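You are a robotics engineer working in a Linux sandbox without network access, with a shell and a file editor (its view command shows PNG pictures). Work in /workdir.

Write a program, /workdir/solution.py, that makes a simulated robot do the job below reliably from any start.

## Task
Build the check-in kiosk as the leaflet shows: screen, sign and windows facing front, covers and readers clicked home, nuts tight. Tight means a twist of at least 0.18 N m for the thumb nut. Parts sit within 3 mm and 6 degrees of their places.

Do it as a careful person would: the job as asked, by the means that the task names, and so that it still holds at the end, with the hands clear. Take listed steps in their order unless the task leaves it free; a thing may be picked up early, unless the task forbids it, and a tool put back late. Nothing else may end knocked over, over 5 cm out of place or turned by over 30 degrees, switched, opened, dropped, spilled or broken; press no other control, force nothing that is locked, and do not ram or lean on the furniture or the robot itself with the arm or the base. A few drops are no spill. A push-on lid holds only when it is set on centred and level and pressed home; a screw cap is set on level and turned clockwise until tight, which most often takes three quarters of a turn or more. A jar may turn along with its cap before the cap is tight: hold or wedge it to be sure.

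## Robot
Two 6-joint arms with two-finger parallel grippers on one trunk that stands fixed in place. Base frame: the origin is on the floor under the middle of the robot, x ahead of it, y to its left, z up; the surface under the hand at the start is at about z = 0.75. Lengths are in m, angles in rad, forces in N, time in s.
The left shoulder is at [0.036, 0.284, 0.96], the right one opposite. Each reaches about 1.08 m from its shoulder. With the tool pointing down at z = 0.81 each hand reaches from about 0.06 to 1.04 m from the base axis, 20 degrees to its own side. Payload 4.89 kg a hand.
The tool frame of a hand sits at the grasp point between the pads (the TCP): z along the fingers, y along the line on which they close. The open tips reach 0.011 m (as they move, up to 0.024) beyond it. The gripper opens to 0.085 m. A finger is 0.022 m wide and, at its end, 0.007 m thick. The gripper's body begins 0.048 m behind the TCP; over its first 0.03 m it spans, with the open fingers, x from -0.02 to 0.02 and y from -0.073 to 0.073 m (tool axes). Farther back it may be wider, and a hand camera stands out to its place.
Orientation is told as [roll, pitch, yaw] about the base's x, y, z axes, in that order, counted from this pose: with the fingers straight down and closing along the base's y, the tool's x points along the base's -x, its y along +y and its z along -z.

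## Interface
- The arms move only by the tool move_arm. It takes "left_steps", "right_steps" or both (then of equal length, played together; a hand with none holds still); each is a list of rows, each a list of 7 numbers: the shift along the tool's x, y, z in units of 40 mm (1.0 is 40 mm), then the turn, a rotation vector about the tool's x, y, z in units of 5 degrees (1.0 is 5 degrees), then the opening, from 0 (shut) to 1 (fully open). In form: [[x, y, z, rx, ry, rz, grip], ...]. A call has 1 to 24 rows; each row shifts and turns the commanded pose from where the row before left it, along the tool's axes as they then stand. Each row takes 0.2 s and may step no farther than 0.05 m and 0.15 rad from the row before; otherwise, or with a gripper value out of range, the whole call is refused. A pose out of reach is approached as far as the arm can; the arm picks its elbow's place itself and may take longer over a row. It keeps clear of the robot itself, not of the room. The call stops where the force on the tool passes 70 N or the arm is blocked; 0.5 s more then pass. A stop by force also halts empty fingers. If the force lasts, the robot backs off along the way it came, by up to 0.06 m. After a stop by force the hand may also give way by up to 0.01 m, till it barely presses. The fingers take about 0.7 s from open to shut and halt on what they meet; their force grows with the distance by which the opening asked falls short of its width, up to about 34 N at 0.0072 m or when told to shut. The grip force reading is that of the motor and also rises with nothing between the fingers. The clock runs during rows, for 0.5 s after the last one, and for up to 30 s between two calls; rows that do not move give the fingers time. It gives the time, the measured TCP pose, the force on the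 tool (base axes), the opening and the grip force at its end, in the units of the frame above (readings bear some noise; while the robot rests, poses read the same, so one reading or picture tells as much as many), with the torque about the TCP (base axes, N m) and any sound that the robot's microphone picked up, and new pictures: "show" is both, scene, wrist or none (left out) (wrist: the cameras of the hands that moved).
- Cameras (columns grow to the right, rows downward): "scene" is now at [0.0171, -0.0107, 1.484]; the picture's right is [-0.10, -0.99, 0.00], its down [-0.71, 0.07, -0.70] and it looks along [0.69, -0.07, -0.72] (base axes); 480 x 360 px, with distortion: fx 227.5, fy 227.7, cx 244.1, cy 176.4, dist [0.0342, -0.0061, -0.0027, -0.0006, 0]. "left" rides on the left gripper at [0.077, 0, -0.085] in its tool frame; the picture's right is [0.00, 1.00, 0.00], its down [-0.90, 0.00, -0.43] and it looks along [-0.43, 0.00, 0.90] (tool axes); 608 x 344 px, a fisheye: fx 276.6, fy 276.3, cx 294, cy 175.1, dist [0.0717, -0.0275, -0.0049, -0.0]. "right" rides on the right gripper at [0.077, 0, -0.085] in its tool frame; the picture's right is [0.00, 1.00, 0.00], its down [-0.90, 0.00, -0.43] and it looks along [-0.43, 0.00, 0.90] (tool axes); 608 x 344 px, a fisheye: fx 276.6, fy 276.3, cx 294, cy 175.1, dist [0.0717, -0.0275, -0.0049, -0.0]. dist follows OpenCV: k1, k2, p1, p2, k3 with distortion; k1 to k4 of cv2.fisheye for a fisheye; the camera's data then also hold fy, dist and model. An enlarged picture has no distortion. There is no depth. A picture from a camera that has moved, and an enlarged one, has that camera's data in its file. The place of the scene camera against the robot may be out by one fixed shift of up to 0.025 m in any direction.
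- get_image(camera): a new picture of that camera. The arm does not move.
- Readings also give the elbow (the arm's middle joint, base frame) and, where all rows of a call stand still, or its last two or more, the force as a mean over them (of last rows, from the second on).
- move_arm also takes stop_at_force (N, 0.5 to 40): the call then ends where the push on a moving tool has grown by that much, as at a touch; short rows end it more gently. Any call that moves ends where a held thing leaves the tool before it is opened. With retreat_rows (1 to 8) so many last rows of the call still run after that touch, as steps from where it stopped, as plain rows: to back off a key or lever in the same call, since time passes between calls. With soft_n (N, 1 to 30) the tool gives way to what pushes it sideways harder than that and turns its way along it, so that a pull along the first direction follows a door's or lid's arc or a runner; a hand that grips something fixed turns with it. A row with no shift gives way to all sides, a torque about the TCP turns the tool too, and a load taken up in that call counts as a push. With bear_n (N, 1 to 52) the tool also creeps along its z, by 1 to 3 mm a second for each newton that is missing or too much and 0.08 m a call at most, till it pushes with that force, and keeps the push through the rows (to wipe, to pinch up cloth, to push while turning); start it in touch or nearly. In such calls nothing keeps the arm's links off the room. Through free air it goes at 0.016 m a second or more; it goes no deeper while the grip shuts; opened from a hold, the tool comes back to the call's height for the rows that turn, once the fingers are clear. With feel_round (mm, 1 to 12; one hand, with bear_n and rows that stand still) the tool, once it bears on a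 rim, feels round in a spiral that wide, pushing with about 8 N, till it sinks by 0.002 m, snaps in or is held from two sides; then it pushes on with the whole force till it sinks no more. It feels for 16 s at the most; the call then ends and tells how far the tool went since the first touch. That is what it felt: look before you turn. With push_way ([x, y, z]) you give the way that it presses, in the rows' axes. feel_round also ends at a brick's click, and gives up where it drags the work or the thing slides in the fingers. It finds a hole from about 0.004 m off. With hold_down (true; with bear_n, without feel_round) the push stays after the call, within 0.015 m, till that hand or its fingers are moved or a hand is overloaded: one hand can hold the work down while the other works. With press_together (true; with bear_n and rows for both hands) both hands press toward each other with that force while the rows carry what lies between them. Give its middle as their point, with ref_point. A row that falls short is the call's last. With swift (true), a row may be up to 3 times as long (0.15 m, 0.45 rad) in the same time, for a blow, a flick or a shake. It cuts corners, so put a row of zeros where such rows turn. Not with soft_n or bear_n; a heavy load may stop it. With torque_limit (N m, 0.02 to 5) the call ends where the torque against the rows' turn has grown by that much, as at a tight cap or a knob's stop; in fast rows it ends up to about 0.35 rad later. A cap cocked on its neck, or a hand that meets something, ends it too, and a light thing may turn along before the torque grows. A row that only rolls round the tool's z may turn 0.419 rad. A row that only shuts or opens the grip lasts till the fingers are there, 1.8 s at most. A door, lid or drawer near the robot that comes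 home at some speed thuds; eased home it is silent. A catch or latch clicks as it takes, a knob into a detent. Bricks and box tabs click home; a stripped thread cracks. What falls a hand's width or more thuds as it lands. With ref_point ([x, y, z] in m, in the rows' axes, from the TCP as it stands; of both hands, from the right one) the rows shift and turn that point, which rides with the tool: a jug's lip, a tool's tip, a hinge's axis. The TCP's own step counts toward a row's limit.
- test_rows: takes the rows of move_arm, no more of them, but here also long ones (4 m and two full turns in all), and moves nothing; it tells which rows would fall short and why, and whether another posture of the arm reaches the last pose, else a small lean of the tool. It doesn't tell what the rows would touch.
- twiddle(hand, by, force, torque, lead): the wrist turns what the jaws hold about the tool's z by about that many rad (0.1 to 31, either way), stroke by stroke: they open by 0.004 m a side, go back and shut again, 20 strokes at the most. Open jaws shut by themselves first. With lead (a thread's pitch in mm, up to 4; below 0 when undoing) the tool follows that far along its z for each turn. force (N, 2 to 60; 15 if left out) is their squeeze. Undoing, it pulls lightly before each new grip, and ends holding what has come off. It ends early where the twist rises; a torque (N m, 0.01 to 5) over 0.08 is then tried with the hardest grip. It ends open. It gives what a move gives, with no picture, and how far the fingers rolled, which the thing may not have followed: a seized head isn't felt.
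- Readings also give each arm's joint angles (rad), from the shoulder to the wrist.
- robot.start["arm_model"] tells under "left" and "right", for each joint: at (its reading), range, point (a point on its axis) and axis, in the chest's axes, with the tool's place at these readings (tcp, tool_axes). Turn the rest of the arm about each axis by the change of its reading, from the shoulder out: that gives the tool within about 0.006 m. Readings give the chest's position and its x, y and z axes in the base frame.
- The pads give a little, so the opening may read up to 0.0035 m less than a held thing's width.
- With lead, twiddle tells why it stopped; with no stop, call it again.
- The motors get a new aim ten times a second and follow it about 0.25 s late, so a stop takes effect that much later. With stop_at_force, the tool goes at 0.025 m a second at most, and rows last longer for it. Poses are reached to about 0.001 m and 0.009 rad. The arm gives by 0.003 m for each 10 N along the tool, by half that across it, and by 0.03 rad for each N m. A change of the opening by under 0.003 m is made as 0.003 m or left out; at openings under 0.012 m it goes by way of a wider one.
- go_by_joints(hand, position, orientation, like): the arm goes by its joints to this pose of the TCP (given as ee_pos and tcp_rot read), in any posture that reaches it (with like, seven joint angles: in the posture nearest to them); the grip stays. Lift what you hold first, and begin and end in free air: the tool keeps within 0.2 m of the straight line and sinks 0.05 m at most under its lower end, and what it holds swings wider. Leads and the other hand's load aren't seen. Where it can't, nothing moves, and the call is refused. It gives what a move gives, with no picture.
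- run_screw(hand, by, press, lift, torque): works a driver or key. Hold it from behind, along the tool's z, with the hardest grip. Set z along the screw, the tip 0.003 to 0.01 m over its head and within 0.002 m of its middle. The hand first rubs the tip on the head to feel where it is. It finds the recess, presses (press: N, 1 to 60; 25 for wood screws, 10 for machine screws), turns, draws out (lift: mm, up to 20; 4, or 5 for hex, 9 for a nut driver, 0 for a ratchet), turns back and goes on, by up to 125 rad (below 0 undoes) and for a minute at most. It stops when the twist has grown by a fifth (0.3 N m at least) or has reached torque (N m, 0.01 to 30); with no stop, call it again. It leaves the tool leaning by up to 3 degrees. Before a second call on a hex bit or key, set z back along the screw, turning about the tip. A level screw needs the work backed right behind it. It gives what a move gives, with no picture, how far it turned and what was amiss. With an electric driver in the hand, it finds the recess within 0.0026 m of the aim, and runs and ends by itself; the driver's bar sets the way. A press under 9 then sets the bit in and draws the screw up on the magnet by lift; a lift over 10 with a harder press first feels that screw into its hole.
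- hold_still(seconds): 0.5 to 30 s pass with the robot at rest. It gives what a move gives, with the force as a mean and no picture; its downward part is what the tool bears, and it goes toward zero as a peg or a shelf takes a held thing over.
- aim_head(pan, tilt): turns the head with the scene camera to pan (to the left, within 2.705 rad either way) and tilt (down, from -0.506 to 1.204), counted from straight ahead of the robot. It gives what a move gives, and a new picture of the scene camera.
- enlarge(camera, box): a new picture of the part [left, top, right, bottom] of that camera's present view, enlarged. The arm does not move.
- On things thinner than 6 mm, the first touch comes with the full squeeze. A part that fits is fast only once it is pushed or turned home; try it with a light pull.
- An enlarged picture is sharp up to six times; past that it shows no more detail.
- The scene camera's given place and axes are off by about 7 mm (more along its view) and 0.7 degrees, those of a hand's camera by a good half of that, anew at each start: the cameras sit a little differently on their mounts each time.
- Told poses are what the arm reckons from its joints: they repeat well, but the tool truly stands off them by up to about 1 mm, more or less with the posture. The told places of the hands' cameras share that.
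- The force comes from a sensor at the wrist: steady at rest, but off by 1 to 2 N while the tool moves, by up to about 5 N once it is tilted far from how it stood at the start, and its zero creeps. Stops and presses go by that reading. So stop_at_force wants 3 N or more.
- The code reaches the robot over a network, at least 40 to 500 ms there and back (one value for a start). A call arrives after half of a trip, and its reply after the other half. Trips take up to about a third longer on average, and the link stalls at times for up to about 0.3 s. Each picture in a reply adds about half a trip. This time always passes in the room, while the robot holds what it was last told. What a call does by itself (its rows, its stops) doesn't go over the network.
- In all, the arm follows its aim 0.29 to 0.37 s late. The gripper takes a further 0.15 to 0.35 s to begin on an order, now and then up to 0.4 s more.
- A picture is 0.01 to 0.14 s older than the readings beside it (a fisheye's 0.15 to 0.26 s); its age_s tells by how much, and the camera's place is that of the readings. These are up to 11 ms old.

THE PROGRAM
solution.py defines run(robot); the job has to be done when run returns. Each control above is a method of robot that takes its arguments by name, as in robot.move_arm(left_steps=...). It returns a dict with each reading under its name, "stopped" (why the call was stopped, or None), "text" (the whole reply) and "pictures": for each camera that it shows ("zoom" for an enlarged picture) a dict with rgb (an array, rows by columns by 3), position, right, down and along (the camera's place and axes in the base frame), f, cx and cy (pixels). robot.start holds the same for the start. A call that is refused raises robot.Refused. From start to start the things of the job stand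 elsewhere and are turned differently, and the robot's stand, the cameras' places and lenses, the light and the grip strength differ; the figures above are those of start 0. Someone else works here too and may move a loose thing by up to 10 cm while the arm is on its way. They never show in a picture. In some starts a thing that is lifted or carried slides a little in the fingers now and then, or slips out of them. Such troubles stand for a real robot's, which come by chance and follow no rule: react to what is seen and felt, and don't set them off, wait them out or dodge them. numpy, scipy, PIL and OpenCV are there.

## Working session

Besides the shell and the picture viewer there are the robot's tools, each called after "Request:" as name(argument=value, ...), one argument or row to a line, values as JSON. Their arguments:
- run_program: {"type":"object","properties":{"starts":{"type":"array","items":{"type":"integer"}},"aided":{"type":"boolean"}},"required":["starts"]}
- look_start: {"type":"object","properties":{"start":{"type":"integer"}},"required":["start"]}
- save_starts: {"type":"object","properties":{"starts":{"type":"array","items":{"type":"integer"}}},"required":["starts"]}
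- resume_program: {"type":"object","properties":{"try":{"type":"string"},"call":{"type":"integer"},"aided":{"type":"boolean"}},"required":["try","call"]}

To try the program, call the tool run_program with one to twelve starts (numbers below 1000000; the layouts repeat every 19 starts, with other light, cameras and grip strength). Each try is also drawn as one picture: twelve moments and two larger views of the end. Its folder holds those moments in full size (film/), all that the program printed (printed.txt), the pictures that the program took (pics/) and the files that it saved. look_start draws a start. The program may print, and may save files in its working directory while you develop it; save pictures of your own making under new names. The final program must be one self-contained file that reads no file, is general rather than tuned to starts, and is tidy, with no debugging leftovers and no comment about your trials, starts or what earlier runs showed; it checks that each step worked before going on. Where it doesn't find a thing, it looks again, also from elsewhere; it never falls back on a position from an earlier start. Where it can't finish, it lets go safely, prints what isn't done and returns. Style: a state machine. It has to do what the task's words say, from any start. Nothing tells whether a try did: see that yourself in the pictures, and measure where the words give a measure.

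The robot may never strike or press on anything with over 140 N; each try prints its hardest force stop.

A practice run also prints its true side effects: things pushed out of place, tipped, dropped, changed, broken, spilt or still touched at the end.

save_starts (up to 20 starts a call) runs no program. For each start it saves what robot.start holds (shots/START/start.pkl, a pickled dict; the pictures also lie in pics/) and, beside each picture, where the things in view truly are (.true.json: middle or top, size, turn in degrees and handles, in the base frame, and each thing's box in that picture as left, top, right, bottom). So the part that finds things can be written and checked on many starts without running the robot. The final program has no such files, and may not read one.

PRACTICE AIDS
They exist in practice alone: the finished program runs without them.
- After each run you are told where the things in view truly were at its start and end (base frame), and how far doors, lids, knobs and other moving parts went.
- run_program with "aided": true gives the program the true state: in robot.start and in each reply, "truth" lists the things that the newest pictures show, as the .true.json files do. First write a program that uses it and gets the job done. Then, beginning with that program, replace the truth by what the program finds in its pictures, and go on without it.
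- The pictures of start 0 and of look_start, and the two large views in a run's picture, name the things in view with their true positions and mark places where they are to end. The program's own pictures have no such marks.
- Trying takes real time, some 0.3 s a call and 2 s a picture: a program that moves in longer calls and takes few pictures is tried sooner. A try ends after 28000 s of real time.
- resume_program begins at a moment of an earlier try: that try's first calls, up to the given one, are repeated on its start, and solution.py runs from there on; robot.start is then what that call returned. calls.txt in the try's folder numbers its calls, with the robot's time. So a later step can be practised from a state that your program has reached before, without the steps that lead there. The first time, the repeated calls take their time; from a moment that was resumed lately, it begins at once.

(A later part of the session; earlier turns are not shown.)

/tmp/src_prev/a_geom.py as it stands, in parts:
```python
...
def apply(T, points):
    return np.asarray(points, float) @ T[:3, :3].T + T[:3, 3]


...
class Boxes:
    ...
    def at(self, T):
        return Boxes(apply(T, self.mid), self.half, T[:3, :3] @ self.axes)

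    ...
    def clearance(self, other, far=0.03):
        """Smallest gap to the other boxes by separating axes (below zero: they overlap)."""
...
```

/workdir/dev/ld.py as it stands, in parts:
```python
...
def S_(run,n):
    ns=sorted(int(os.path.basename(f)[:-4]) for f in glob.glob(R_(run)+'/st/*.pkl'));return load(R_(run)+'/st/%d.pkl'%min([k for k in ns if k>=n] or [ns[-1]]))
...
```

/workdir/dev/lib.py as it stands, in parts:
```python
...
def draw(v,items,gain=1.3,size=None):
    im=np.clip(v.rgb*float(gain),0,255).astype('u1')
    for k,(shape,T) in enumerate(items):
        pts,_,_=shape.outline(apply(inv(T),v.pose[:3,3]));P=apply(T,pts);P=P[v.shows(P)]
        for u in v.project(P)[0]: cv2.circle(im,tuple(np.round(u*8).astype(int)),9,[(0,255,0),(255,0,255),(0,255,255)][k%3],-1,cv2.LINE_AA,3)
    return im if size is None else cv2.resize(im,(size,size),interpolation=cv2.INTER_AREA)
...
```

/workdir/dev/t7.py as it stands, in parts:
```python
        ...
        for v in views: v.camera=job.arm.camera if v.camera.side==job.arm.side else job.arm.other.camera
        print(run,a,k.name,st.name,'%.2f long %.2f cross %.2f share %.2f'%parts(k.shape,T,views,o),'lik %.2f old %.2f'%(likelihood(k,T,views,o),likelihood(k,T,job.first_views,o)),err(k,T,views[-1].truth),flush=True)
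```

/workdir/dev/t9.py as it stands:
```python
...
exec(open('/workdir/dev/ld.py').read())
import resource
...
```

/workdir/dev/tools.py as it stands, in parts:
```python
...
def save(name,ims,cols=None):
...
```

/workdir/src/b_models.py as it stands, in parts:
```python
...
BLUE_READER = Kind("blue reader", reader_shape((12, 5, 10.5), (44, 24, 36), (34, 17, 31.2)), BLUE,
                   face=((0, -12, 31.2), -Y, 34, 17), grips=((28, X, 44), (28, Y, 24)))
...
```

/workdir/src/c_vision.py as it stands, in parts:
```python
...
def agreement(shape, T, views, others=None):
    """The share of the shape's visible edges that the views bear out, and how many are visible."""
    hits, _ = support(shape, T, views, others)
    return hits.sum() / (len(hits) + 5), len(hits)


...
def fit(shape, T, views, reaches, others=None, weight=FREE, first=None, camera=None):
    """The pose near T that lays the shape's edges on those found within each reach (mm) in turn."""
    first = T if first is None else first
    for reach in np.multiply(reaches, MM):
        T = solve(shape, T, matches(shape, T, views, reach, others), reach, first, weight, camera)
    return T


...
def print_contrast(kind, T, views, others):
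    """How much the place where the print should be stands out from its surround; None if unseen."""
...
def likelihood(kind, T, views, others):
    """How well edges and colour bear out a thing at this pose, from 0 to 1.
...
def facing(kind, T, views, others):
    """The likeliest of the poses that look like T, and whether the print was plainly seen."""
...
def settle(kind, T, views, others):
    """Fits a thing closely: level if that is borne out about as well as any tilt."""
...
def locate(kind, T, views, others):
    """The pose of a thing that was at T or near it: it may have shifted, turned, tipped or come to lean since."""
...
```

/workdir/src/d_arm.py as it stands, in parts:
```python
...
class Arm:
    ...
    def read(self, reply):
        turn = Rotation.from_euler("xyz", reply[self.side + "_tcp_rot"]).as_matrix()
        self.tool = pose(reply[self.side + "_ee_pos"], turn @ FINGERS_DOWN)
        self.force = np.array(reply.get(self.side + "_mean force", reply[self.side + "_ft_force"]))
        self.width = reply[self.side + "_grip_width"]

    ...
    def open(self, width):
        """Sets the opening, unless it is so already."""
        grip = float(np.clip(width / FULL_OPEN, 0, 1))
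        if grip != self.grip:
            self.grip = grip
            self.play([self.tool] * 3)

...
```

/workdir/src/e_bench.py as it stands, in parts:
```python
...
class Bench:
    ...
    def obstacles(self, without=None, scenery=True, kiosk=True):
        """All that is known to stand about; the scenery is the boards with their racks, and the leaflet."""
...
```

View /workdir/v/b.png

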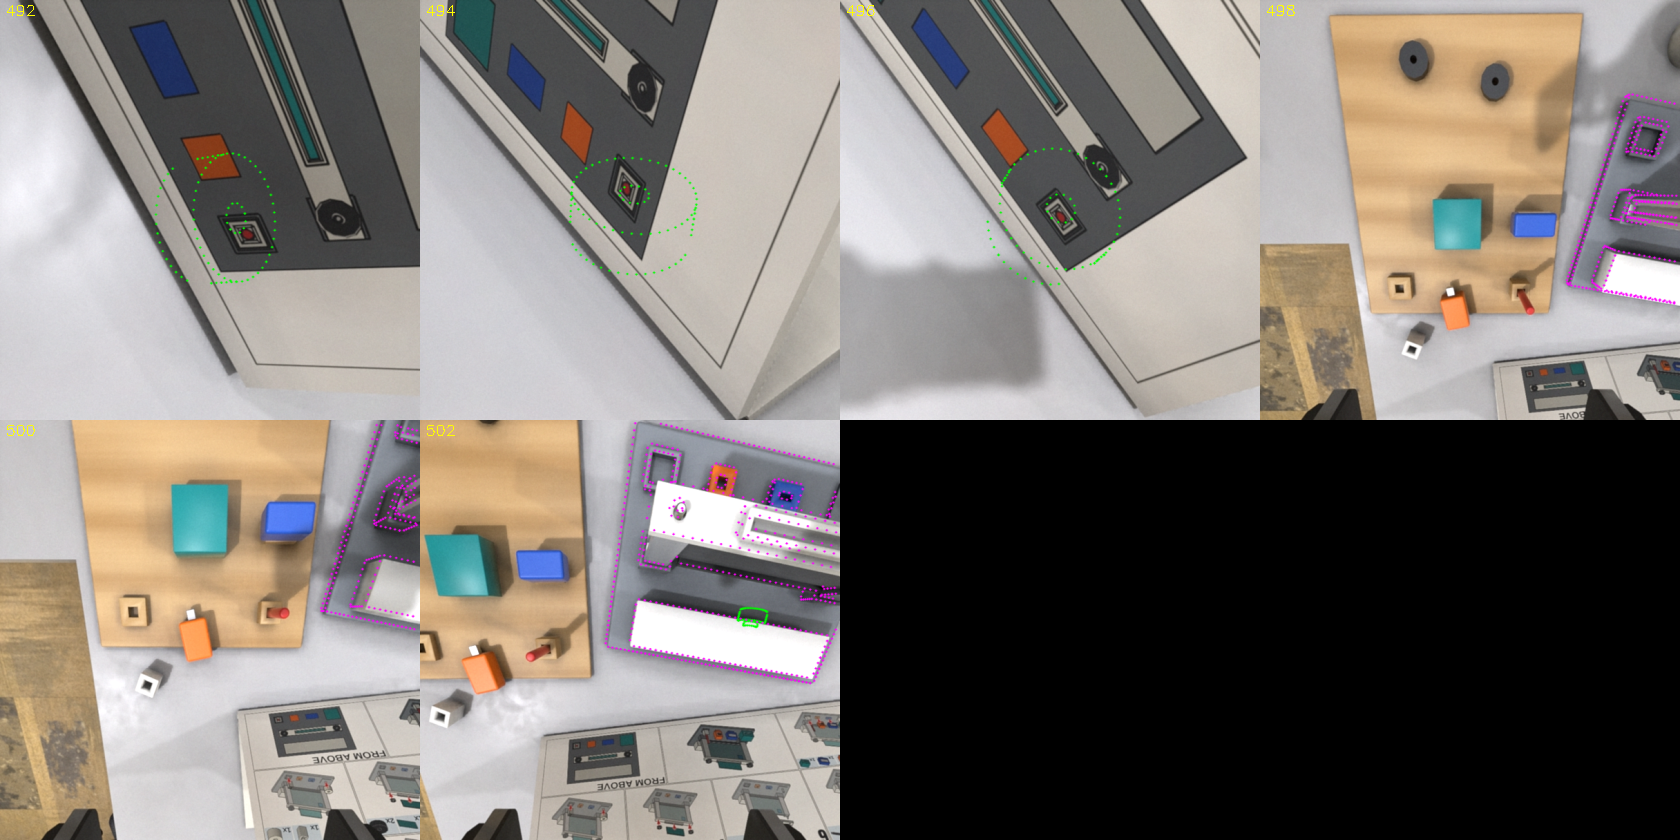

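View /workdir/v/a.png

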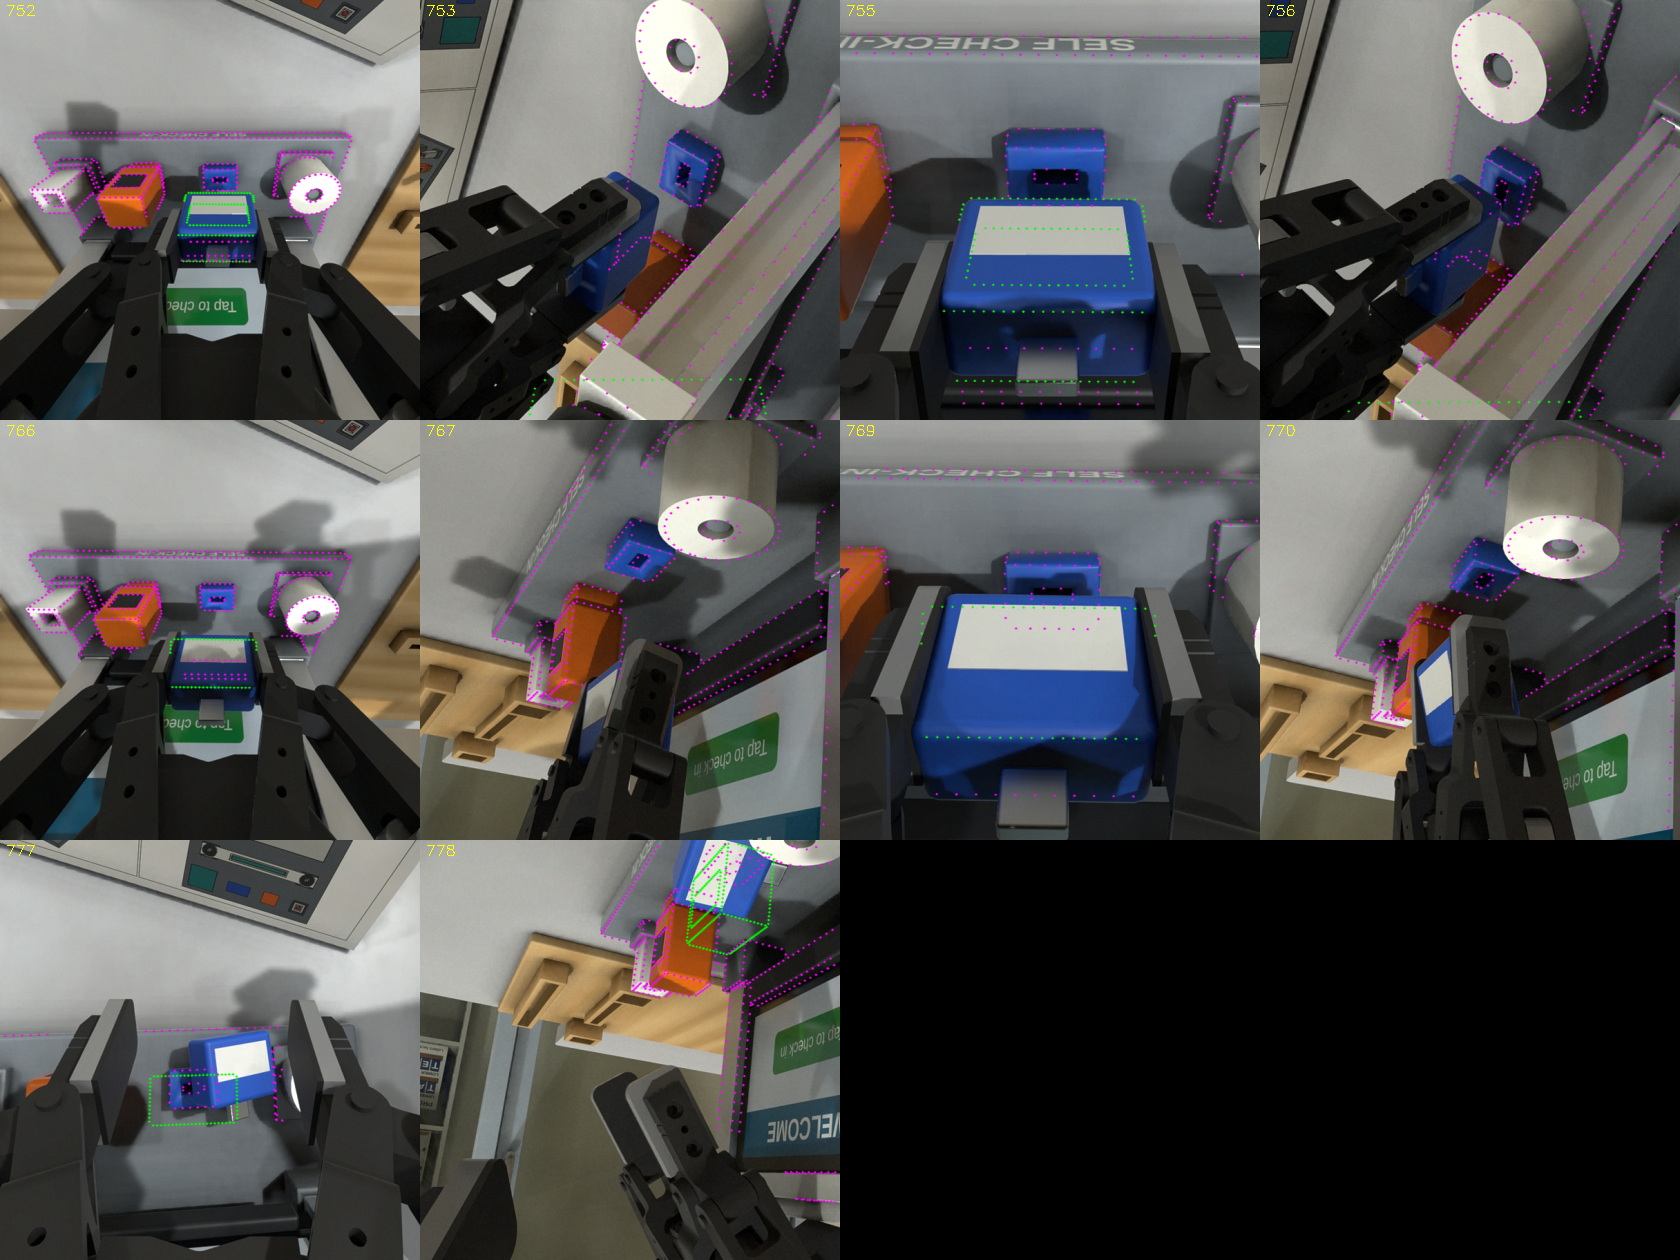

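```bash
cd /workdir && cat src/c_vision.py; ls runs | tr '\n' ' '
```

```text
# ---------------------------------------------------------------- edge fitting

CAMERA = pose([0.077, 0, -0.085], np.array([[0, -0.9018, -0.4322], [1, 0, 0], [0, -0.4322, 0.9018]]))
FAINT = 0.04
PRINTED = 0.17
LOG_STEP, TINT_STEP = np.float32(1e-4), np.float32(0.02)


def sample(image, u, v):
    return cv2.remap(image, u.astype(np.float32), v.astype(np.float32), cv2.INTER_LINEAR,
                     borderMode=cv2.BORDER_REPLICATE)


def line_map(image, faint):
    """Each pixel's edge as a vector at twice its angle, at most 1 long."""
    gx, gy = (cv2.Sobel(image, -1, dx, 1 - dx, scale=0.25) for dx in (1, 0))
    xx, yy, xy = (cv2.transform(a * b, np.ones((1, 3))) for a, b in ((gx, gx), (gy, gy), (gx, gy)))
    return cv2.merge([yy - xx, -2 * xy]) / (xx + yy + faint ** 2)[..., None]


class Camera:
    """A hand camera's place on the tool, and how the base plate's colour looks to it."""

    def __init__(self):
        self.mount = CAMERA.copy()
        self.plate = np.log([150.0, 150.0, 150.0])


class View:
    """An enlarged picture, with where it was taken from and what stood in front of it."""

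    def __init__(self, picture, tool, camera, fingers):
        self.rgb = np.ascontiguousarray(picture["rgb"], np.uint8)
        self.f, self.centre = picture["f"], np.array([picture["cx"], picture["cy"]]) - 0.5
        self.tool, self.camera, self.fingers = tool, camera, fingers
        self.size = np.array(self.rgb.shape[1::-1])
        self._soft = {}
        self.clear = np.ones(self.rgb.shape[:2], np.uint8)
        for corners in fingers.corners().reshape(-1, 8, 3):
            pixels, depth = self.project(corners)
            if depth.min() > 0.01:
                cv2.fillConvexPoly(self.clear, cv2.convexHull(pixels.astype(np.int32)), 0)

    @property
    def pose(self):
        return self.tool @ self.camera.mount

    def soft(self, blur):
        """The picture's logarithm in whole steps, blurred by about so many pixels."""
        level = int(np.clip(np.round(np.log2(max(blur, 0.1) / 0.8)), 0, 3))
        if level not in self._soft:
            image = np.log(self.rgb.astype(np.float32) + 30) / LOG_STEP
            self._soft[level] = cv2.GaussianBlur(image, (0, 0), 0.8 * 2 ** level).astype(np.uint16)
        return self._soft[level]

    def shrink(self):
        """Frees the memory that the blurred pictures take."""
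        self._soft.clear()

    def project(self, points):
        T = self.pose
        local = (points - T[:3, 3]) @ T[:3, :3]
        depth = np.maximum(local[..., 2], 1e-3)
        return self.f * local[..., :2] / depth[..., None] + self.centre, depth

    def shows(self, points, others=None):
        pixels, _ = self.project(points)
        seen = ((pixels > 4) & (pixels < self.size - 5)).all(1)
        blockers = self.fingers if others is None else self.fingers + others
        if len(blockers) and seen.any():
            seen[seen] = ~blockers.hide(points[seen], self.pose[:3, 3]).any(1)
        return seen

    def colours(self, points):
        pixels, _ = self.project(points)
        return LOG_STEP * sample(self.soft(0.8), pixels[:, :1], pixels[:, 1:])[:, 0]

    def trace(self, points, along, reach):
        """Looks across each model edge for the picture's edge.

        Gives the edge's normal in the picture, the found edge's place along that normal, and
        its strength from 0 to 1.
        """
        pixels, depth = self.project(points)
        way = unit(self.project(points + along * MM)[0] - pixels)
        normal = way[:, ::-1] * (1, -1)
        step = max(reach * self.f / np.median(depth) / 9, 0.6)
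        ticks = np.arange(-11, 12)
        stretch = max(step, min(3.0, 0.6 * MM * self.f / np.median(depth)), 1.2)
        grid = (pixels[:, None, None] + normal[:, None, None] * (ticks * step)[:, None, None]
                + way[:, None, None] * (np.arange(-2, 3) * stretch)[:, None])
        grid = grid.reshape(len(points), -1, 2)
        patch = LOG_STEP * sample(self.soft(0.8 * step), grid[..., 0], grid[..., 1]).reshape(-1, len(ticks), 5, 3)
        slope = patch[:, 2:] - patch[:, :-2]
        mean = slope.mean(2)
        slant = norm(slope[:, :, 3:].mean(2) - slope[:, :, :2].mean(2), axis=2)
        rise = norm(mean, axis=2)
        peak = (rise[:, 1:-1] >= rise[:, :-2]) & (rise[:, 1:-1] > rise[:, 2:])
        clean = np.maximum(rise - 0.5 * slant, 0)[:, 1:-1] ** 2
        strength = peak * clean / (clean + FAINT ** 2)
        nearness = np.exp(-0.5 * (ticks[2:-2] / 6.0) ** 2)
        best = (strength * (0.15 + rise[:, 1:-1]) ** 0.5 * nearness).argmax(1)
        rows = np.arange(len(points))
        a, b, c = (rise[rows, best + k] for k in range(3))
        offset = ticks[2:-2][best] + np.clip(0.5 * (a - c) / np.minimum(a - 2 * b + c, -1e-9), -1, 1)
        return normal, (normal * pixels).sum(1) + offset * step, strength[rows, best]

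    def misses(self, points, normal, found):
        """How far, in metres, the found edges lie off the points, and which way that is."""
        pixels, depth = self.project(points)
        flat = (pixels - self.centre) / self.f
        way = np.c_[normal, -(normal * flat).sum(1)] @ self.pose[:3, :3].T
        return (found - (normal * pixels).sum(1)) * depth / self.f, way


def match(shape, T, view, reach, others=None):
    """The shape's edges at pose T paired with the edges of one view."""
    points, along, index = shape.outline(apply(inv(T), view.pose[:3, 3]))
    seen = view.shows(apply(T, points), others)
    if seen.sum() < 3:
        return None
    points, along = points[seen], along[seen]
    return (points, *view.trace(apply(T, points), along @ T[:3, :3].T, reach), index[seen])


def matches(shape, T, views, reach, others=None):
    pairs = ((view, match(shape, T, view, reach, others)) for view in views)
    return [(view, *pair) for view, pair in pairs if pair is not None]


def support(shape, T, views, others):
    """How well the views bear out each visible piece of the shape's edges, and which piece that is."""
    hits, pieces = [np.zeros(0)], [np.zeros(0, int)]
    for view, points, normal, found, strength, index in matches(shape, T, views, 1.2 * MM, others):
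        points = apply(T, points)
        slack = 0.4 * MM + 0.7 * view.project(points)[1] / view.f
        hits.append(strength * np.exp(-0.5 * (view.misses(points, normal, found)[0] / slack) ** 2))
        pieces.append(index)
    return np.concatenate(hits), np.concatenate(pieces)


def agreement(shape, T, views, others=None):
    """The share of the shape's visible edges that the views bear out, and how many are visible."""
    hits, _ = support(shape, T, views, others)
    return hits.sum() / (len(hits) + 5), len(hits)


def around(T, middle, axes, spans, steps):
    """Poses near T: shifted along two axes and turned about a third (mm and degrees)."""
    ticks = [np.arange(-(span // step), span // step + 1) * step for span, step in zip(spans, steps)]
    shifts = (ticks[0][:, None, None] * axes[0] + ticks[1][:, None] * axes[1]).reshape(-1, 3) * MM
    poses = np.array([pose(middle) @ turned(axes[2], turn) @ pose(-middle) @ T for turn in ticks[2]])
    poses = np.repeat(poses[:, None], len(shifts), 1)
    poses[..., :3, 3] += shifts
    return poses.reshape(-1, 4, 4)


def hunt(shape, poses, views, blur, others=None):
    """The one of these poses whose edges the views, blurred by so many mm, bear out best."""
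    T, votes = poses[len(poses) // 2], np.zeros(len(poses))
    for view in views:
        points, along, _ = shape.outline(apply(inv(T), view.pose[:3, 3]))
        seen = np.flatnonzero(view.shows(apply(T, points), others))
        if len(seen) < 3:
            continue
        seen = seen[::len(seen) // 150 + 1]
        ends = np.r_[points[seen], points[seen] + along[seen] * MM]
        sigma = max(blur * MM * view.f / np.median(view.project(apply(T, ends))[1]), 0.8)
        blurred = cv2.GaussianBlur(LOG_STEP * view.soft(0.8), (0, 0), sigma)
        edges = line_map(blurred, FAINT / sigma) * view.clear[..., None]
        for batch in np.array_split(np.arange(len(poses)), len(poses) // 2000 + 1):
            points = ends @ poses[batch, :3, :3].transpose(0, 2, 1) + poses[batch, None, :3, 3]
            pixels, ahead = np.split(view.project(points)[0], 2, 1)
            u, v = np.moveaxis(unit(ahead - pixels), 2, 0)
            lines = sample(edges, pixels[..., 0], pixels[..., 1])
            votes[batch] += (lines[..., 0] * (u * u - v * v) + lines[..., 1] * 2 * u * v).sum(1)
    return poses[votes.argmax()]


def belief(spread, axes=np.eye(3)):
    """The weight of knowing a pose within so many mm along, and degrees about, the axes."""
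    frame = np.kron(np.eye(2), axes)
    return frame @ np.diag(np.multiply(spread, [MM] * 3 + [np.pi / 180] * 3) ** -2.0) @ frame.T


FREE = belief((20, 20, 20, 20, 20, 20))
LEVEL = belief((20, 20, 20, 0.05, 0.05, 20))
ON_TOP = belief((20, 20, 0.05, 0.02, 0.02, 20))


def solve(shape, T, pairs, reach, first, weight, camera=None):
    """Moves T, and the camera on its mount if one is given, to close the gaps between paired edges."""
    for _ in range(3):
        middle = apply(T, shape.mid)
        drift = np.r_[middle - apply(first, shape.mid), rotvec(T[:3, :3] @ first[:3, :3].T)]
        H, g = np.eye(12) * 1e4, np.r_[-weight @ drift, np.zeros(6)]
        H[:6, :6] = weight
        for view, points, normal, found, strength, _ in pairs:
            points, eye = apply(T, points), view.pose
            miss, way = view.misses(points, normal, found)
            J = np.c_[way, np.cross(points - middle, way), np.zeros((len(way), 6))]
            if camera is not None:
                J[:, 6:] = -np.c_[way @ eye[:3, :3], np.cross(points - eye[:3, 3], way) @ eye[:3, :3]]
            noise = 0.1 * MM + 0.3 * norm(middle - eye[:3, 3]) / view.f
            trust = strength / (1 + (miss / (0.3 * reach)) ** 2) ** 2 * shape.spacing / 15 / noise ** 2
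            H += J.T @ (J * trust[:, None])
            g += J.T @ (trust * miss)
        step = np.linalg.solve(H, g)
        T = pose(middle + step[:3], rot(step[3:6])) @ pose(-middle) @ T
        if camera is not None:
            camera.mount = camera.mount @ pose(step[6:9], rot(step[9:]))
    return T


def fit(shape, T, views, reaches, others=None, weight=FREE, first=None, camera=None):
    """The pose near T that lays the shape's edges on those found within each reach (mm) in turn."""
    first = T if first is None else first
    for reach in np.multiply(reaches, MM):
        T = solve(shape, T, matches(shape, T, views, reach, others), reach, first, weight, camera)
    return T


def calibrate(camera, views, T):
    """Finds how a camera truly sits on its hand from views of the base; gives the base's pose."""
    shape, pairs = BASE.shape, []
    for view in views:
        ray = unit(T[:3, 3] - view.pose[:3, 3])
        poses = [around(shifted(T, ray * far * MM), T[:3, 3], (X, Y, Z), (22, 22, 2), (2, 2, 1))
                 for far in (-16, -8, 0, 8, 16)]
        seen = hunt(shape, np.concatenate(poses), [view], 0.8)
        pairs += matches(shape, fit(shape, seen, [view], (3, 2, 2, 1.5)), [view], 1.5 * MM)
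    for reach in (0.1, 0.02, 0.005):
        T = solve(shape, T, pairs, reach, T, LEVEL, camera)
    T = fit(shape, T, views, (2, 1.5, 1, 1), weight=LEVEL, camera=camera)
    plate = apply(T, np.mgrid[-60:61:10, -35:36:10, 14:15].reshape(3, -1).T * MM)
    camera.plate = np.median(np.concatenate([view.colours(plate) for view in views]), 0)
    return T


def tint(logs):
    """Red over green, blue over green, and brightness."""
    return np.stack([logs[..., 0] - logs[..., 1], logs[..., 2] - logs[..., 1], logs.mean(-1)], -1)


def top_tint(kind, T, views, others):
    """The colour of the side that is uppermost."""
    solid = kind.body.at(T)
    up = np.abs(solid.axes[0, 2]).argmax()
    grid = np.insert(np.mgrid[-0.7:0.7:5j, -0.7:0.7:5j].reshape(2, -1).T, up, np.sign(solid.axes[0, 2, up]), 1)
    points = solid.mid + (grid * solid.half) @ solid.axes[0].T
    seen = [(view, points[view.shows(points, others)]) for view in views]
    colours = [view.colours(points) - view.camera.plate for view, points in seen if len(points)]
    return np.median(tint(np.concatenate(colours)), 0) if colours else kind.colour[0]


def print_contrast(kind, T, views, others):
    """How much the place where the print should be stands out from its surround; None if unseen."""
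    middle, normal, wide, high = kind.face
    grid = np.mgrid[-0.5:0.5:11j, -0.5:0.5:11j].reshape(2, -1).T
    rim = grid[np.abs(grid).max(1) == 0.5]
    flat = np.r_[grid * (wide - 2, high - 2), rim * (wide + 4, high + 4)]
    points = apply(T, (middle + flat @ [X, np.cross(normal, X)]) * MM)
    values, weights = [], []
    for view in views:
        square_on = unit(view.pose[:3, 3] - points.mean(0)) @ T[:3, :3] @ normal
        if square_on > 0.3 and view.shows(points, others).mean() > 0.9:
            inside, outside = np.split(view.colours(points), [len(grid)])
            values.append(norm(inside.mean(0) - np.median(outside, 0)))
            weights.append(square_on ** 2)
    return np.average(values, weights=weights) if values else None


# ---------------------------------------------------------------- searching the table

class Relief:
    """The edges and colours that several views agree on, level by level above the table.

    What the known solids take up or hide is left out.
    """

    CELL, STEP, WAYS, MARGIN = 2 * MM, 3 * MM, 12, 0.25

    def __init__(self, views, low, high, known=Boxes()):
        self.views, self.low, self.known = views, np.array(low), known.corners().reshape(-1, 8, 3)
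        self.cells = np.ceil((np.array(high) - low) / self.CELL).astype(int)
        self.pad = round(self.MARGIN / self.CELL)
        self.levels = {}

    def level(self, k):
        """The edges and the tints at one level."""
        if k not in self.levels:
            total = np.zeros((*self.cells[::-1], 6), np.float32)
            for view in self.views:
                self._lay(view, TABLE + k * self.STEP, total)
            lines = [np.round(127 * total[..., i] / (total[..., 5] + 0.3)).astype(np.int8) for i in (0, 1)]
            tints = tint(total[..., 2:5] / (total[..., 5:] + 0.001))
            self.levels[k] = lines, np.round(tints / TINT_STEP).astype(np.int8)
        return self.levels[k]

    def edges(self, k, way):
        """How strong, from 0 to 7, the edges are that run one way at one level, padded and in one row."""
        (a, b), turn = self.level(k)[0], way * 2 * np.pi / self.WAYS
        strength = cv2.addWeighted(a, np.cos(turn) / 16, b, np.sin(turn) / 16, 0)
        return np.pad(np.clip(strength, 0, 7).view(np.uint8), self.pad).ravel()

    def _lay(self, view, height, total):
        """Adds a view's edges and colours, laid flat at that height, to the totals."""
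        eye, fine = view.pose, self.CELL / 2
        corners = np.array([(0, 0), (1, 0), (0, 1), (1, 1)]) * view.size
        rays = np.c_[(corners - view.centre) / view.f, np.ones(4)] @ eye[:3, :3].T
        ground = eye[:2, 3] + rays[:, :2] * (eye[2, 3] - height) / np.maximum(-rays[:, 2:], 0.2)
        first = np.clip((ground.min(0) - self.low) // self.CELL, 0, self.cells).astype(int)
        last = np.clip((ground.max(0) - self.low) // self.CELL, 0, self.cells).astype(int)
        if (last - first).min() < 2 or eye[2, 3] < height + 0.08:
            return
        origin = np.r_[self.low + first * self.CELL - fine / 2, height]
        lens = np.array([[view.f, 0, view.centre[0]], [0, view.f, view.centre[1]], [0, 0, 1]])
        plane = lens @ eye[:3, :3].T @ np.c_[X * fine, Y * fine, origin - eye[:3, 3]]
        size, flags = tuple(last - first), cv2.INTER_LINEAR | cv2.WARP_INVERSE_MAP
        flat = LOG_STEP * cv2.warpPerspective(view.soft(0.8), plane, tuple(2 * (last - first)), flags=flags,
                                              borderMode=cv2.BORDER_REPLICATE)
        lines = line_map(flat, 1.5 * FAINT)
        lines, flat = (cv2.resize(v, size, interpolation=cv2.INTER_AREA) for v in (lines, flat))
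        clear = cv2.warpPerspective(view.clear, plane @ np.diag([2, 2, 1]), size, flags=flags)
        above = self.known[self.known[..., 2].max(1) > height - self.STEP] - eye[:3, 3]
        drop = eye[2, 3] - height
        shadows = eye[:2, 3] + above[..., :2] * drop / np.clip(-above[..., 2:], 0.03, drop)
        for corners in np.round((shadows - self.low) / self.CELL - first).astype(np.int32):
            hull = cv2.convexHull(corners)
            cv2.polylines(cv2.fillConvexPoly(clear, hull, 0), [hull], True, 0, 2)
        layer = np.dstack([lines, flat - view.camera.plate.astype(np.float32), np.ones_like(clear)])
        total[first[1]:last[1], first[0]:last[0]] += layer * clear[..., None]

    def search(self, kind, poses, count, yaws=None):
        """The likeliest places for a thing that rests in one of these poses, turned any way."""
        shape, wide = kind.shape, self.cells[0] + 2 * self.pad
        length, edges = self.cells[1] * wide, functools.lru_cache(50)(self.edges)
        best = np.zeros(self.cells[::-1], np.float32)
        which = np.zeros((*self.cells[::-1], 2), np.int16)
        for n, T in enumerate(poses):
            points, along, _ = shape.outline(apply(inv(T), 3 * Z))
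            points, along = apply(T, points), along @ T[:3, :3].T
            chosen = np.flatnonzero(np.abs(along[:, 2]) < 0.6)
            chosen = chosen[np.linspace(0, len(chosen) - 1, 36).round().astype(int)]
            points, along = points[chosen], along[chosen]
            levels = np.round((points[:, 2] - TABLE) / self.STEP).astype(int)
            spins = sum(np.allclose(S[:3, :3] @ T[2, :3], T[2, :3]) for S in kind.same)
            step = np.degrees(3 * MM / norm(points[:, :2], axis=1).max())
            top, top_yaw = np.zeros(length, np.uint8), np.zeros(length, np.int16)
            for yaw in yaws or range(0, 360 // spins, max(round(step), 1)):
                cells = np.round(apply(turned(Z, yaw), points)[:, :2] / self.CELL).astype(int)
                starts = (cells[:, 1] + self.pad) * wide + cells[:, 0]
                ways = (np.arctan2(along[:, 1], along[:, 0]) + np.radians(yaw)) / np.pi * self.WAYS
                votes = np.zeros(length, np.uint8)
                for k, way, start in zip(levels, ways.round().astype(int) % self.WAYS, starts):
                    votes += edges(k, way)[start:start + length]
                np.putmask(top_yaw, votes > top, yaw)
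                np.maximum(top, votes, out=top)
            top, top_yaw = (v.reshape(-1, wide)[:, self.pad:-self.pad] for v in (top, top_yaw))
            patch = int(np.clip(0.7 * np.ptp(points[:, :2], axis=0).min() / self.CELL, 2, 12))
            tints = TINT_STEP * self.level(np.sort(levels)[18])[1]
            score = top * (0.4 + 0.6 * cv2.blur(kind.likeness(tints), (patch, patch)))
            better = score > best
            best[better], which[better, 0], which[better, 1] = score[better], n, top_yaw[better]
        found = []
        for _ in range(count):
            row, column = np.unravel_index(best.argmax(), best.shape)
            n, yaw = which[row, column]
            place = self.low + np.array([column, row]) * self.CELL
            found.append((best[row, column], shifted(turned(Z, yaw) @ poses[n], np.r_[place, 0])))
            cv2.circle(best, (int(column), int(row)), 7, 0, -1)
        return found


def likelihood(kind, T, views, others):
    """How well edges and colour bear out a thing at this pose, from 0 to 1.

    Any long edge passes for the side of a long thing, so its ends have to show as well.
    """
    hits, pieces = support(kind.shape, T, views, others)
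    ends = hits[np.abs(kind.shape.samples[pieces, 3 + kind.shape.size.argmax()]) < 0.7]
    share = hits.sum() / (len(hits) + 5)
    share = min(share, 0.4 * share + ends.sum() / (len(ends) + 1))
    return share * (0.4 + 0.6 * kind.likeness(top_tint(kind, T, views, others)))


def facing(kind, T, views, others):
    """The likeliest of the poses that look like T, and whether the print was plainly seen."""
    options = []
    for turn in kind.alike:
        guess = fit(kind.shape, T @ turn, views, (2, 1.5, 1.2), others)
        contrast = kind.face and print_contrast(kind, guess, views, others)
        printed = 0 if contrast is None else np.interp(contrast - PRINTED, (-0.1, 0.15, 1), (-0.2, 0.3, 0.6))
        options.append((*agreement(kind.shape, guess, views, others), printed, guess))
    edges = np.mean([option[1] for option in options]) + 1

    def merit(option):
        share, count, printed, guess = option
        sunk = np.interp(-kind.shape.solids.at(guess).clearance(others), (2 * MM, 4 * MM), (0, 0.1))
        return (share - 0.35) * count / edges + printed + 0.015 * guess[2, 2] - sunk

    _, _, printed, T = max(options, key=merit)
    return T, printed > 0.15


def examine(kind, T, views, others):
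    """Fits a thing near T whichever way it faces; gives how well it is borne out, and its pose."""
    shape = kind.shape
    views = [view for view in views if view.shows(apply(T, shape.mid[None]))[0] or shape.size.max() > 0.1]
    T = facing(kind, fit(shape, T, views, (5, 4, 3, 2, 1.5), others), views, others)[0]
    return likelihood(kind, T, views, others), T


def levelled(shape, T):
    """The pose turned about the shape's middle until the nearest side is level."""
    up = np.abs(T[2, :3]).argmax()
    axes = rot(swing(T[:3, up] * np.sign(T[2, up]), Z)) @ T[:3, :3]
    return pose(apply(T, shape.mid) - axes @ shape.mid, axes)


def settle(kind, T, views, others):
    """Fits a thing closely: level if that is borne out about as well as any tilt."""
    shape = kind.shape
    middle, flat = apply(T, shape.mid), levelled(shape, T)
    level = [shifted(kind.resting(flat[:3, :3], TABLE + height), middle * (1, 1, 0)) for height in (0, BOARD)] + [flat]
    fits = []
    for reaches in ((2, 1.5, 1, 1), (5, 3, 2, 1.5, 1)):
        for guess in level:
            if abs(apply(guess, shape.mid)[2] - middle[2]) < 7 * MM:
                fits.append((0.05, fit(shape, guess, views, reaches, others, LEVEL)))
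        fits.append((0, fit(shape, T, views, reaches, others)))
    return max(fits, key=lambda entry: entry[0] + agreement(shape, entry[1], views, others)[0])[1]


def locate(kind, T, views, others):
    """The pose of a thing that was at T or near it: it may have shifted, turned, tipped or come to lean since."""
    shape, best = kind.shape, settle(kind, T, views, others)
    score = likelihood(kind, best, views, others) + 0.1

    def keep(found):
        return max((score, best), (likelihood(kind, found, views, others), found), key=lambda entry: entry[0])

    def best_round(guess, axes, spans, turn):
        poses = around(guess, apply(guess, shape.mid), axes, spans, (2.5, 2.5, turn))
        return settle(kind, examine(kind, hunt(shape, poses, views, 1.2, others), views, others)[1], views, others)

    spans = np.where(shape.size > 0.08, 35, 17.5)
    for order in ([0, 1, 2], [1, 2, 0], [2, 0, 1]):
        if score < 0.85:
            turn = min(np.degrees(5 * MM / norm(shape.size[order[:2]])), 5.5)
            score, best = keep(best_round(best, best[:3, :3].T[order], (*spans[order[:2]], 8 * turn), turn))
    foot, spot = max(shape.solids.at(T).corners()[:, 2].min(), TABLE), apply(T, shape.mid) * (1, 1, 0)
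    tipped = [shifted(kind.resting(R, foot), spot) for R in kind.rests()] * bool(shape.size.max() < 0.07)
    for guess in [best] + tipped:
        if score < 0.72:
            score, best = keep(best_round(guess, (X, Y, Z), (22.5, 22.5, 180), 4))
    levers = norm(shape.size * (1 - np.eye(3)), axis=1) / 2
    for shift, turn in np.random.default_rng(0).normal(0, 3.5 * MM, (60, 2, 3)) if 0.25 < score < 0.72 else ():
        guess = best @ pose(shape.mid + shift, rot(turn / levers)) @ pose(-shape.mid)
        score, best = keep(fit(shape, guess, views, (4, 3, 2, 1.5, 1), others))
    return best


def slide(shape, T, tool, views, others):
    """The pose of a part that was at T between the pads, and may have slid or swung there since."""
    axes = tool[:3, :3]
    x, y, z = axes.T
    turn = min(np.degrees(3 * MM / norm(shape.size)), 2.5)
    poses = around(T, apply(tool, 0.01 * Z), (x, z, y), (12, 18, 11 * turn), (1.2, 1.2, turn))
    firm, loose = belief((0.5, 0.7, 0.5, 0.3, 0.5, 0.4), axes), belief((5, 0.7, 5, 0.3, 8, 0.4), axes)
    guesses = (T, firm), (T, loose), (hunt(shape, poses, views, 0.5, others), loose)
    fits = [fit(shape, guess, views, (2, 1.5, 1, 1), others, weight) for guess, weight in guesses]
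    doubt = 0.08 if len(views) > 1 else 0.15
    return max(fits, key=lambda found: agreement(shape, found, views, others)[0]
               - doubt * min(shape.travel(T, found) / 0.006, 1))
002_start0 003_start1 004_start1 005_start1 006_start1 006_start15 008_start0 008_start1 008_start11 008_start12 008_start15 008_start16 008_start18 008_start2 008_start3 008_start4 008_start7 008_start9 009_start1 010_start1 011_start1 012_start1 013_start1 014_start1 015_start1 016_start1 017_start1 018_start1 019_start0 019_start2 019_start3 019_start7 020_start2 021_start11 021_start12 021_start15 021_start16 021_start18 021_start4 021_start5 021_start6 021_start8 021_start9 022_start11 022_start4 022_start5 022_start6 022_start8 022_start9 023_start5 024_start4 025_start4 026_start10 026_start12 026_start13 026_start14 026_start16 026_start17 027_start10 028_start10 029_start12 030_start10 031_start10 032_start19 032_start20 032_start22 032_start24 032_start27 032_start36 033_start19 033_start22 033_start29 033_start31 033_start33 033_start35 034_start31 035_start33 036_start31 037_start21 037_start23 037_start25 037_start37 037_start50 037_start52 038_start39 038_start41 038_start43 038_start45 038_start53 038_start56 039_start39 049_start57 049_start59 049_start61 049_start63 049_start65 049_start67 050_start58 050_start60 050_start62 050_start64 050_start66 050_start68 051_start62 052_start58 053_start69 053_start70 053_start71 053_start72 053_start73 053_start74 054_start75 054_start76 054_start77 054_start78 054_start79 054_start80 
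```

```bash
cd /workdir && cat > dev/t18.py <<'E'
exec(open('/workdir/dev/ld.py').read())
run='054_start80';job,st=S_(run,716);job,st=S_(run,717) if False else (job,st)
j2,_=S_(run,725);views=j2.views;b=job.bench
th=[t for t in b.loose if t.kind is BLUE_READER][0];k=th.kind;others=b.obstacles(th)
print(st,len(views),th.pose,j2.thing.pose)
def rep(n,T): print(n,T[2,:3].round(2),apply(T,k.shape.mid).round(4),'lik %.2f'%likelihood(k,T,views,others),'agr %.2f/%d'%agreement(k.shape,T,views,others),'print',print_contrast(k,T,views,others),'clear %.1f'%(1e3*k.shape.solids.at(T).clearance(others)))
rep('was',th.pose);T=settle(k,th.pose,views,others);rep('settle',T)
T=locate(k,th.pose,views,others);rep('locate',T)
for t in k.alike: rep(' alike',fit(k.shape,T@t,views,(2,1.5,1.2),others))
F,p=facing(k,T,views,others);rep('facing %s'%p,F);rep('final',j2.thing.pose)
save('a',[draw(v,[(k.shape,th.pose),(k.shape,j2.thing.pose)],1.5,520) for v in views],3)
E
OMP_NUM_THREADS=1 python dev/t18.py; cat dev/t9.py
```

```text
State.NEXT 3 [[-0.009  1.    -0.     0.739]
 [-1.    -0.009 -0.    -0.231]
 [-0.     0.     1.     0.762]
 [ 0.     0.     0.     1.   ]] [[-0.012  1.     0.     0.739]
 [ 1.     0.012  0.    -0.23 ]
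 [ 0.     0.    -1.     0.817]
 [ 0.     0.     0.     1.   ]]
was [-0.  0.  1.] [ 0.739 -0.231  0.785] lik 0.51 agr 0.51/448 print 0.6873131394386293 clear -10.5
settle [0. 0. 1.] [ 0.739 -0.23   0.784] lik 0.70 agr 0.71/448 print 0.7268385887145996 clear -11.4
locate [0. 0. 1.] [ 0.739 -0.23   0.784] lik 0.70 agr 0.71/448 print 0.7268385887145996 clear -11.4
 alike [0.02 0.01 1.  ] [ 0.739 -0.23   0.784] lik 0.70 agr 0.71/448 print 0.7338780164718628 clear -11.7
 alike [-0.01 -0.01  1.  ] [ 0.739 -0.23   0.784] lik 0.62 agr 0.63/448 print 0.0029287640936672688 clear -11.8
 alike [ 0.02 -0.01 -1.  ] [ 0.739 -0.23   0.794] lik 0.52 agr 0.52/547 print 0.006429070606827735 clear -1.6
 alike [-0.02  0.01 -1.  ] [ 0.739 -0.23   0.794] lik 0.53 agr 0.53/547 print None clear -1.5
facing True [0.02 0.01 1.  ] [ 0.739 -0.23   0.784] lik 0.70 agr 0.71/448 print 0.7338780164718628 clear -11.7
final [ 0.  0. -1.] [ 0.739 -0.23   0.794] lik 0.51 agr 0.52/531 print 0.3672962784767151 clear -1.4
# memory of the survey
exec(open('/workdir/dev/ld.py').read())
import resource
t0=time.time();mem('start')
run=sys.argv[1]
job,st=S_(run,175);V=job.first_views;b=Bench();b.base=job.bench.base;mem('loaded');print(V[0].rgb.shape,len(V))
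b.spot_leaflet(V);mem('leaflet');relief=Relief(V,*WORK_AREA);b.spot_parts(relief);mem('parts');b.spot_boards(relief);mem('boards')
print(sum(a.nbytes for v in V for a in v._soft.values())/1e6,[sum(k in v._soft for v in V) for k in range(4)],len(relief.levels),sum(a[0][0].nbytes*2+a[1].nbytes for a in relief.levels.values())/1e6)
for x in b.loose: print(x.kind.name,(x.middle*1e3).round(1),'%.3f'%likelihood(x.kind,x.pose,V,b.obstacles(x)))
```

View /workdir/v/a.png

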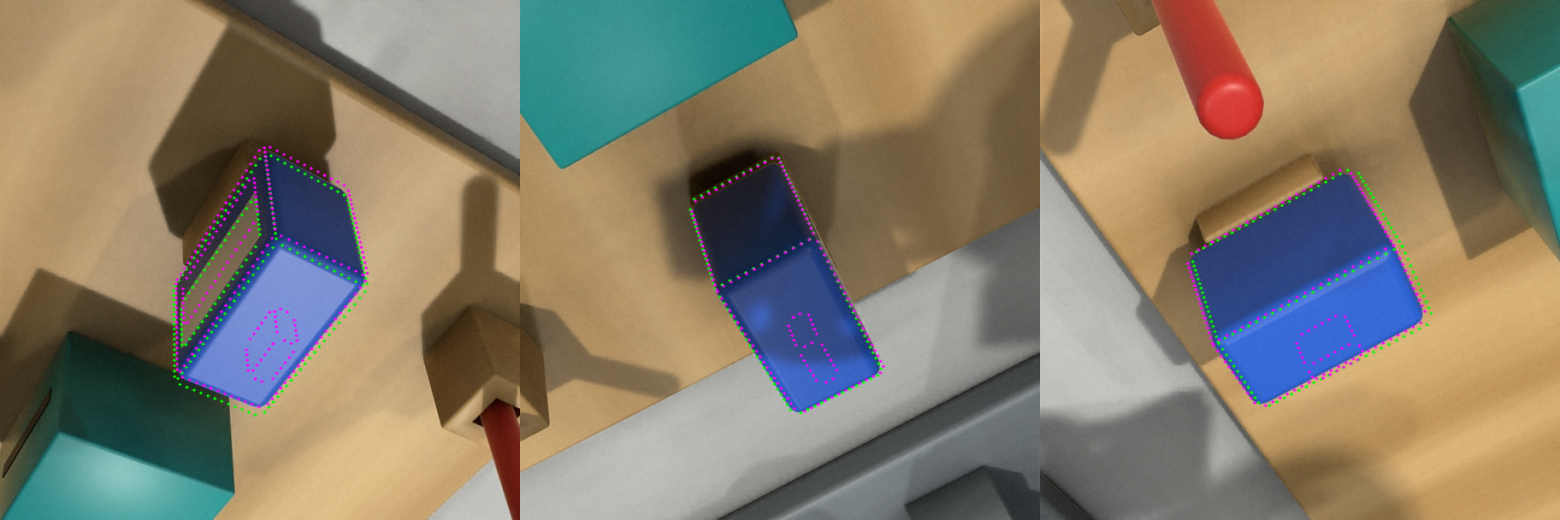

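```bash
cd /workdir && cat >> dev/t18.py <<'E'
print('---- as run');allv=views;views=allv[:2]
T=locate(k,th.pose,views,others);rep('locate2',T);rep('settle2',settle(k,th.pose,views,others))
for t in k.alike: rep(' alike',fit(k.shape,T@t,views,(2,1.5,1.2),others))
print(facing(k,T,views,others)[1]);views=allv
for t in k.alike: rep(' alike3',fit(k.shape,T@t,views,(2,1.5,1.2),others))
F,p=facing(k,T,views,others);rep('facing %s'%p,F);print(th.felt)
E
OMP_NUM_THREADS=1 python dev/t18.py | sed -n '/as run/,$p'
```

```text
---- as run
locate2 [-0. -0.  1.] [ 0.739 -0.231  0.783] lik 0.67 agr 0.71/322 print 0.6009995341300964 clear -11.3
settle2 [-0. -0.  1.] [ 0.739 -0.231  0.783] lik 0.67 agr 0.71/322 print 0.6009995341300964 clear -11.3
 alike [-0.01  0.02  1.  ] [ 0.739 -0.231  0.783] lik 0.67 agr 0.72/322 print None clear -11.2
 alike [0.01 0.   1.  ] [ 0.739 -0.231  0.783] lik 0.65 agr 0.70/272 print None clear -11.2
 alike [-0.01 -0.   -1.  ] [ 0.739 -0.231  0.793] lik 0.53 agr 0.57/339 print None clear -1.9
 alike [ 0.01 -0.01 -1.  ] [ 0.739 -0.231  0.793] lik 0.49 agr 0.53/389 print 0.24070873856544497 clear -2.0
False
 alike3 [-0.01  0.02  1.  ] [ 0.739 -0.231  0.783] lik 0.63 agr 0.64/448 print None clear -11.5
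 alike3 [ 0.01 -0.02  1.  ] [ 0.739 -0.231  0.783] lik 0.56 agr 0.56/448 print 0.015498814173042772 clear -11.5
 alike3 [-0.01 -0.02 -1.  ] [ 0.739 -0.231  0.793] lik 0.45 agr 0.46/547 print 0.008395056240260601 clear -2.0
 alike3 [ 0.01 -0.01 -1.  ] [ 0.739 -0.231  0.793] lik 0.47 agr 0.47/531 print 0.262456476688385 clear -2.0
facing True [ 0.01 -0.01 -1.  ] [ 0.739 -0.231  0.793] lik 0.47 agr 0.47/531 print 0.262456476688385 clear -2.0
False
```

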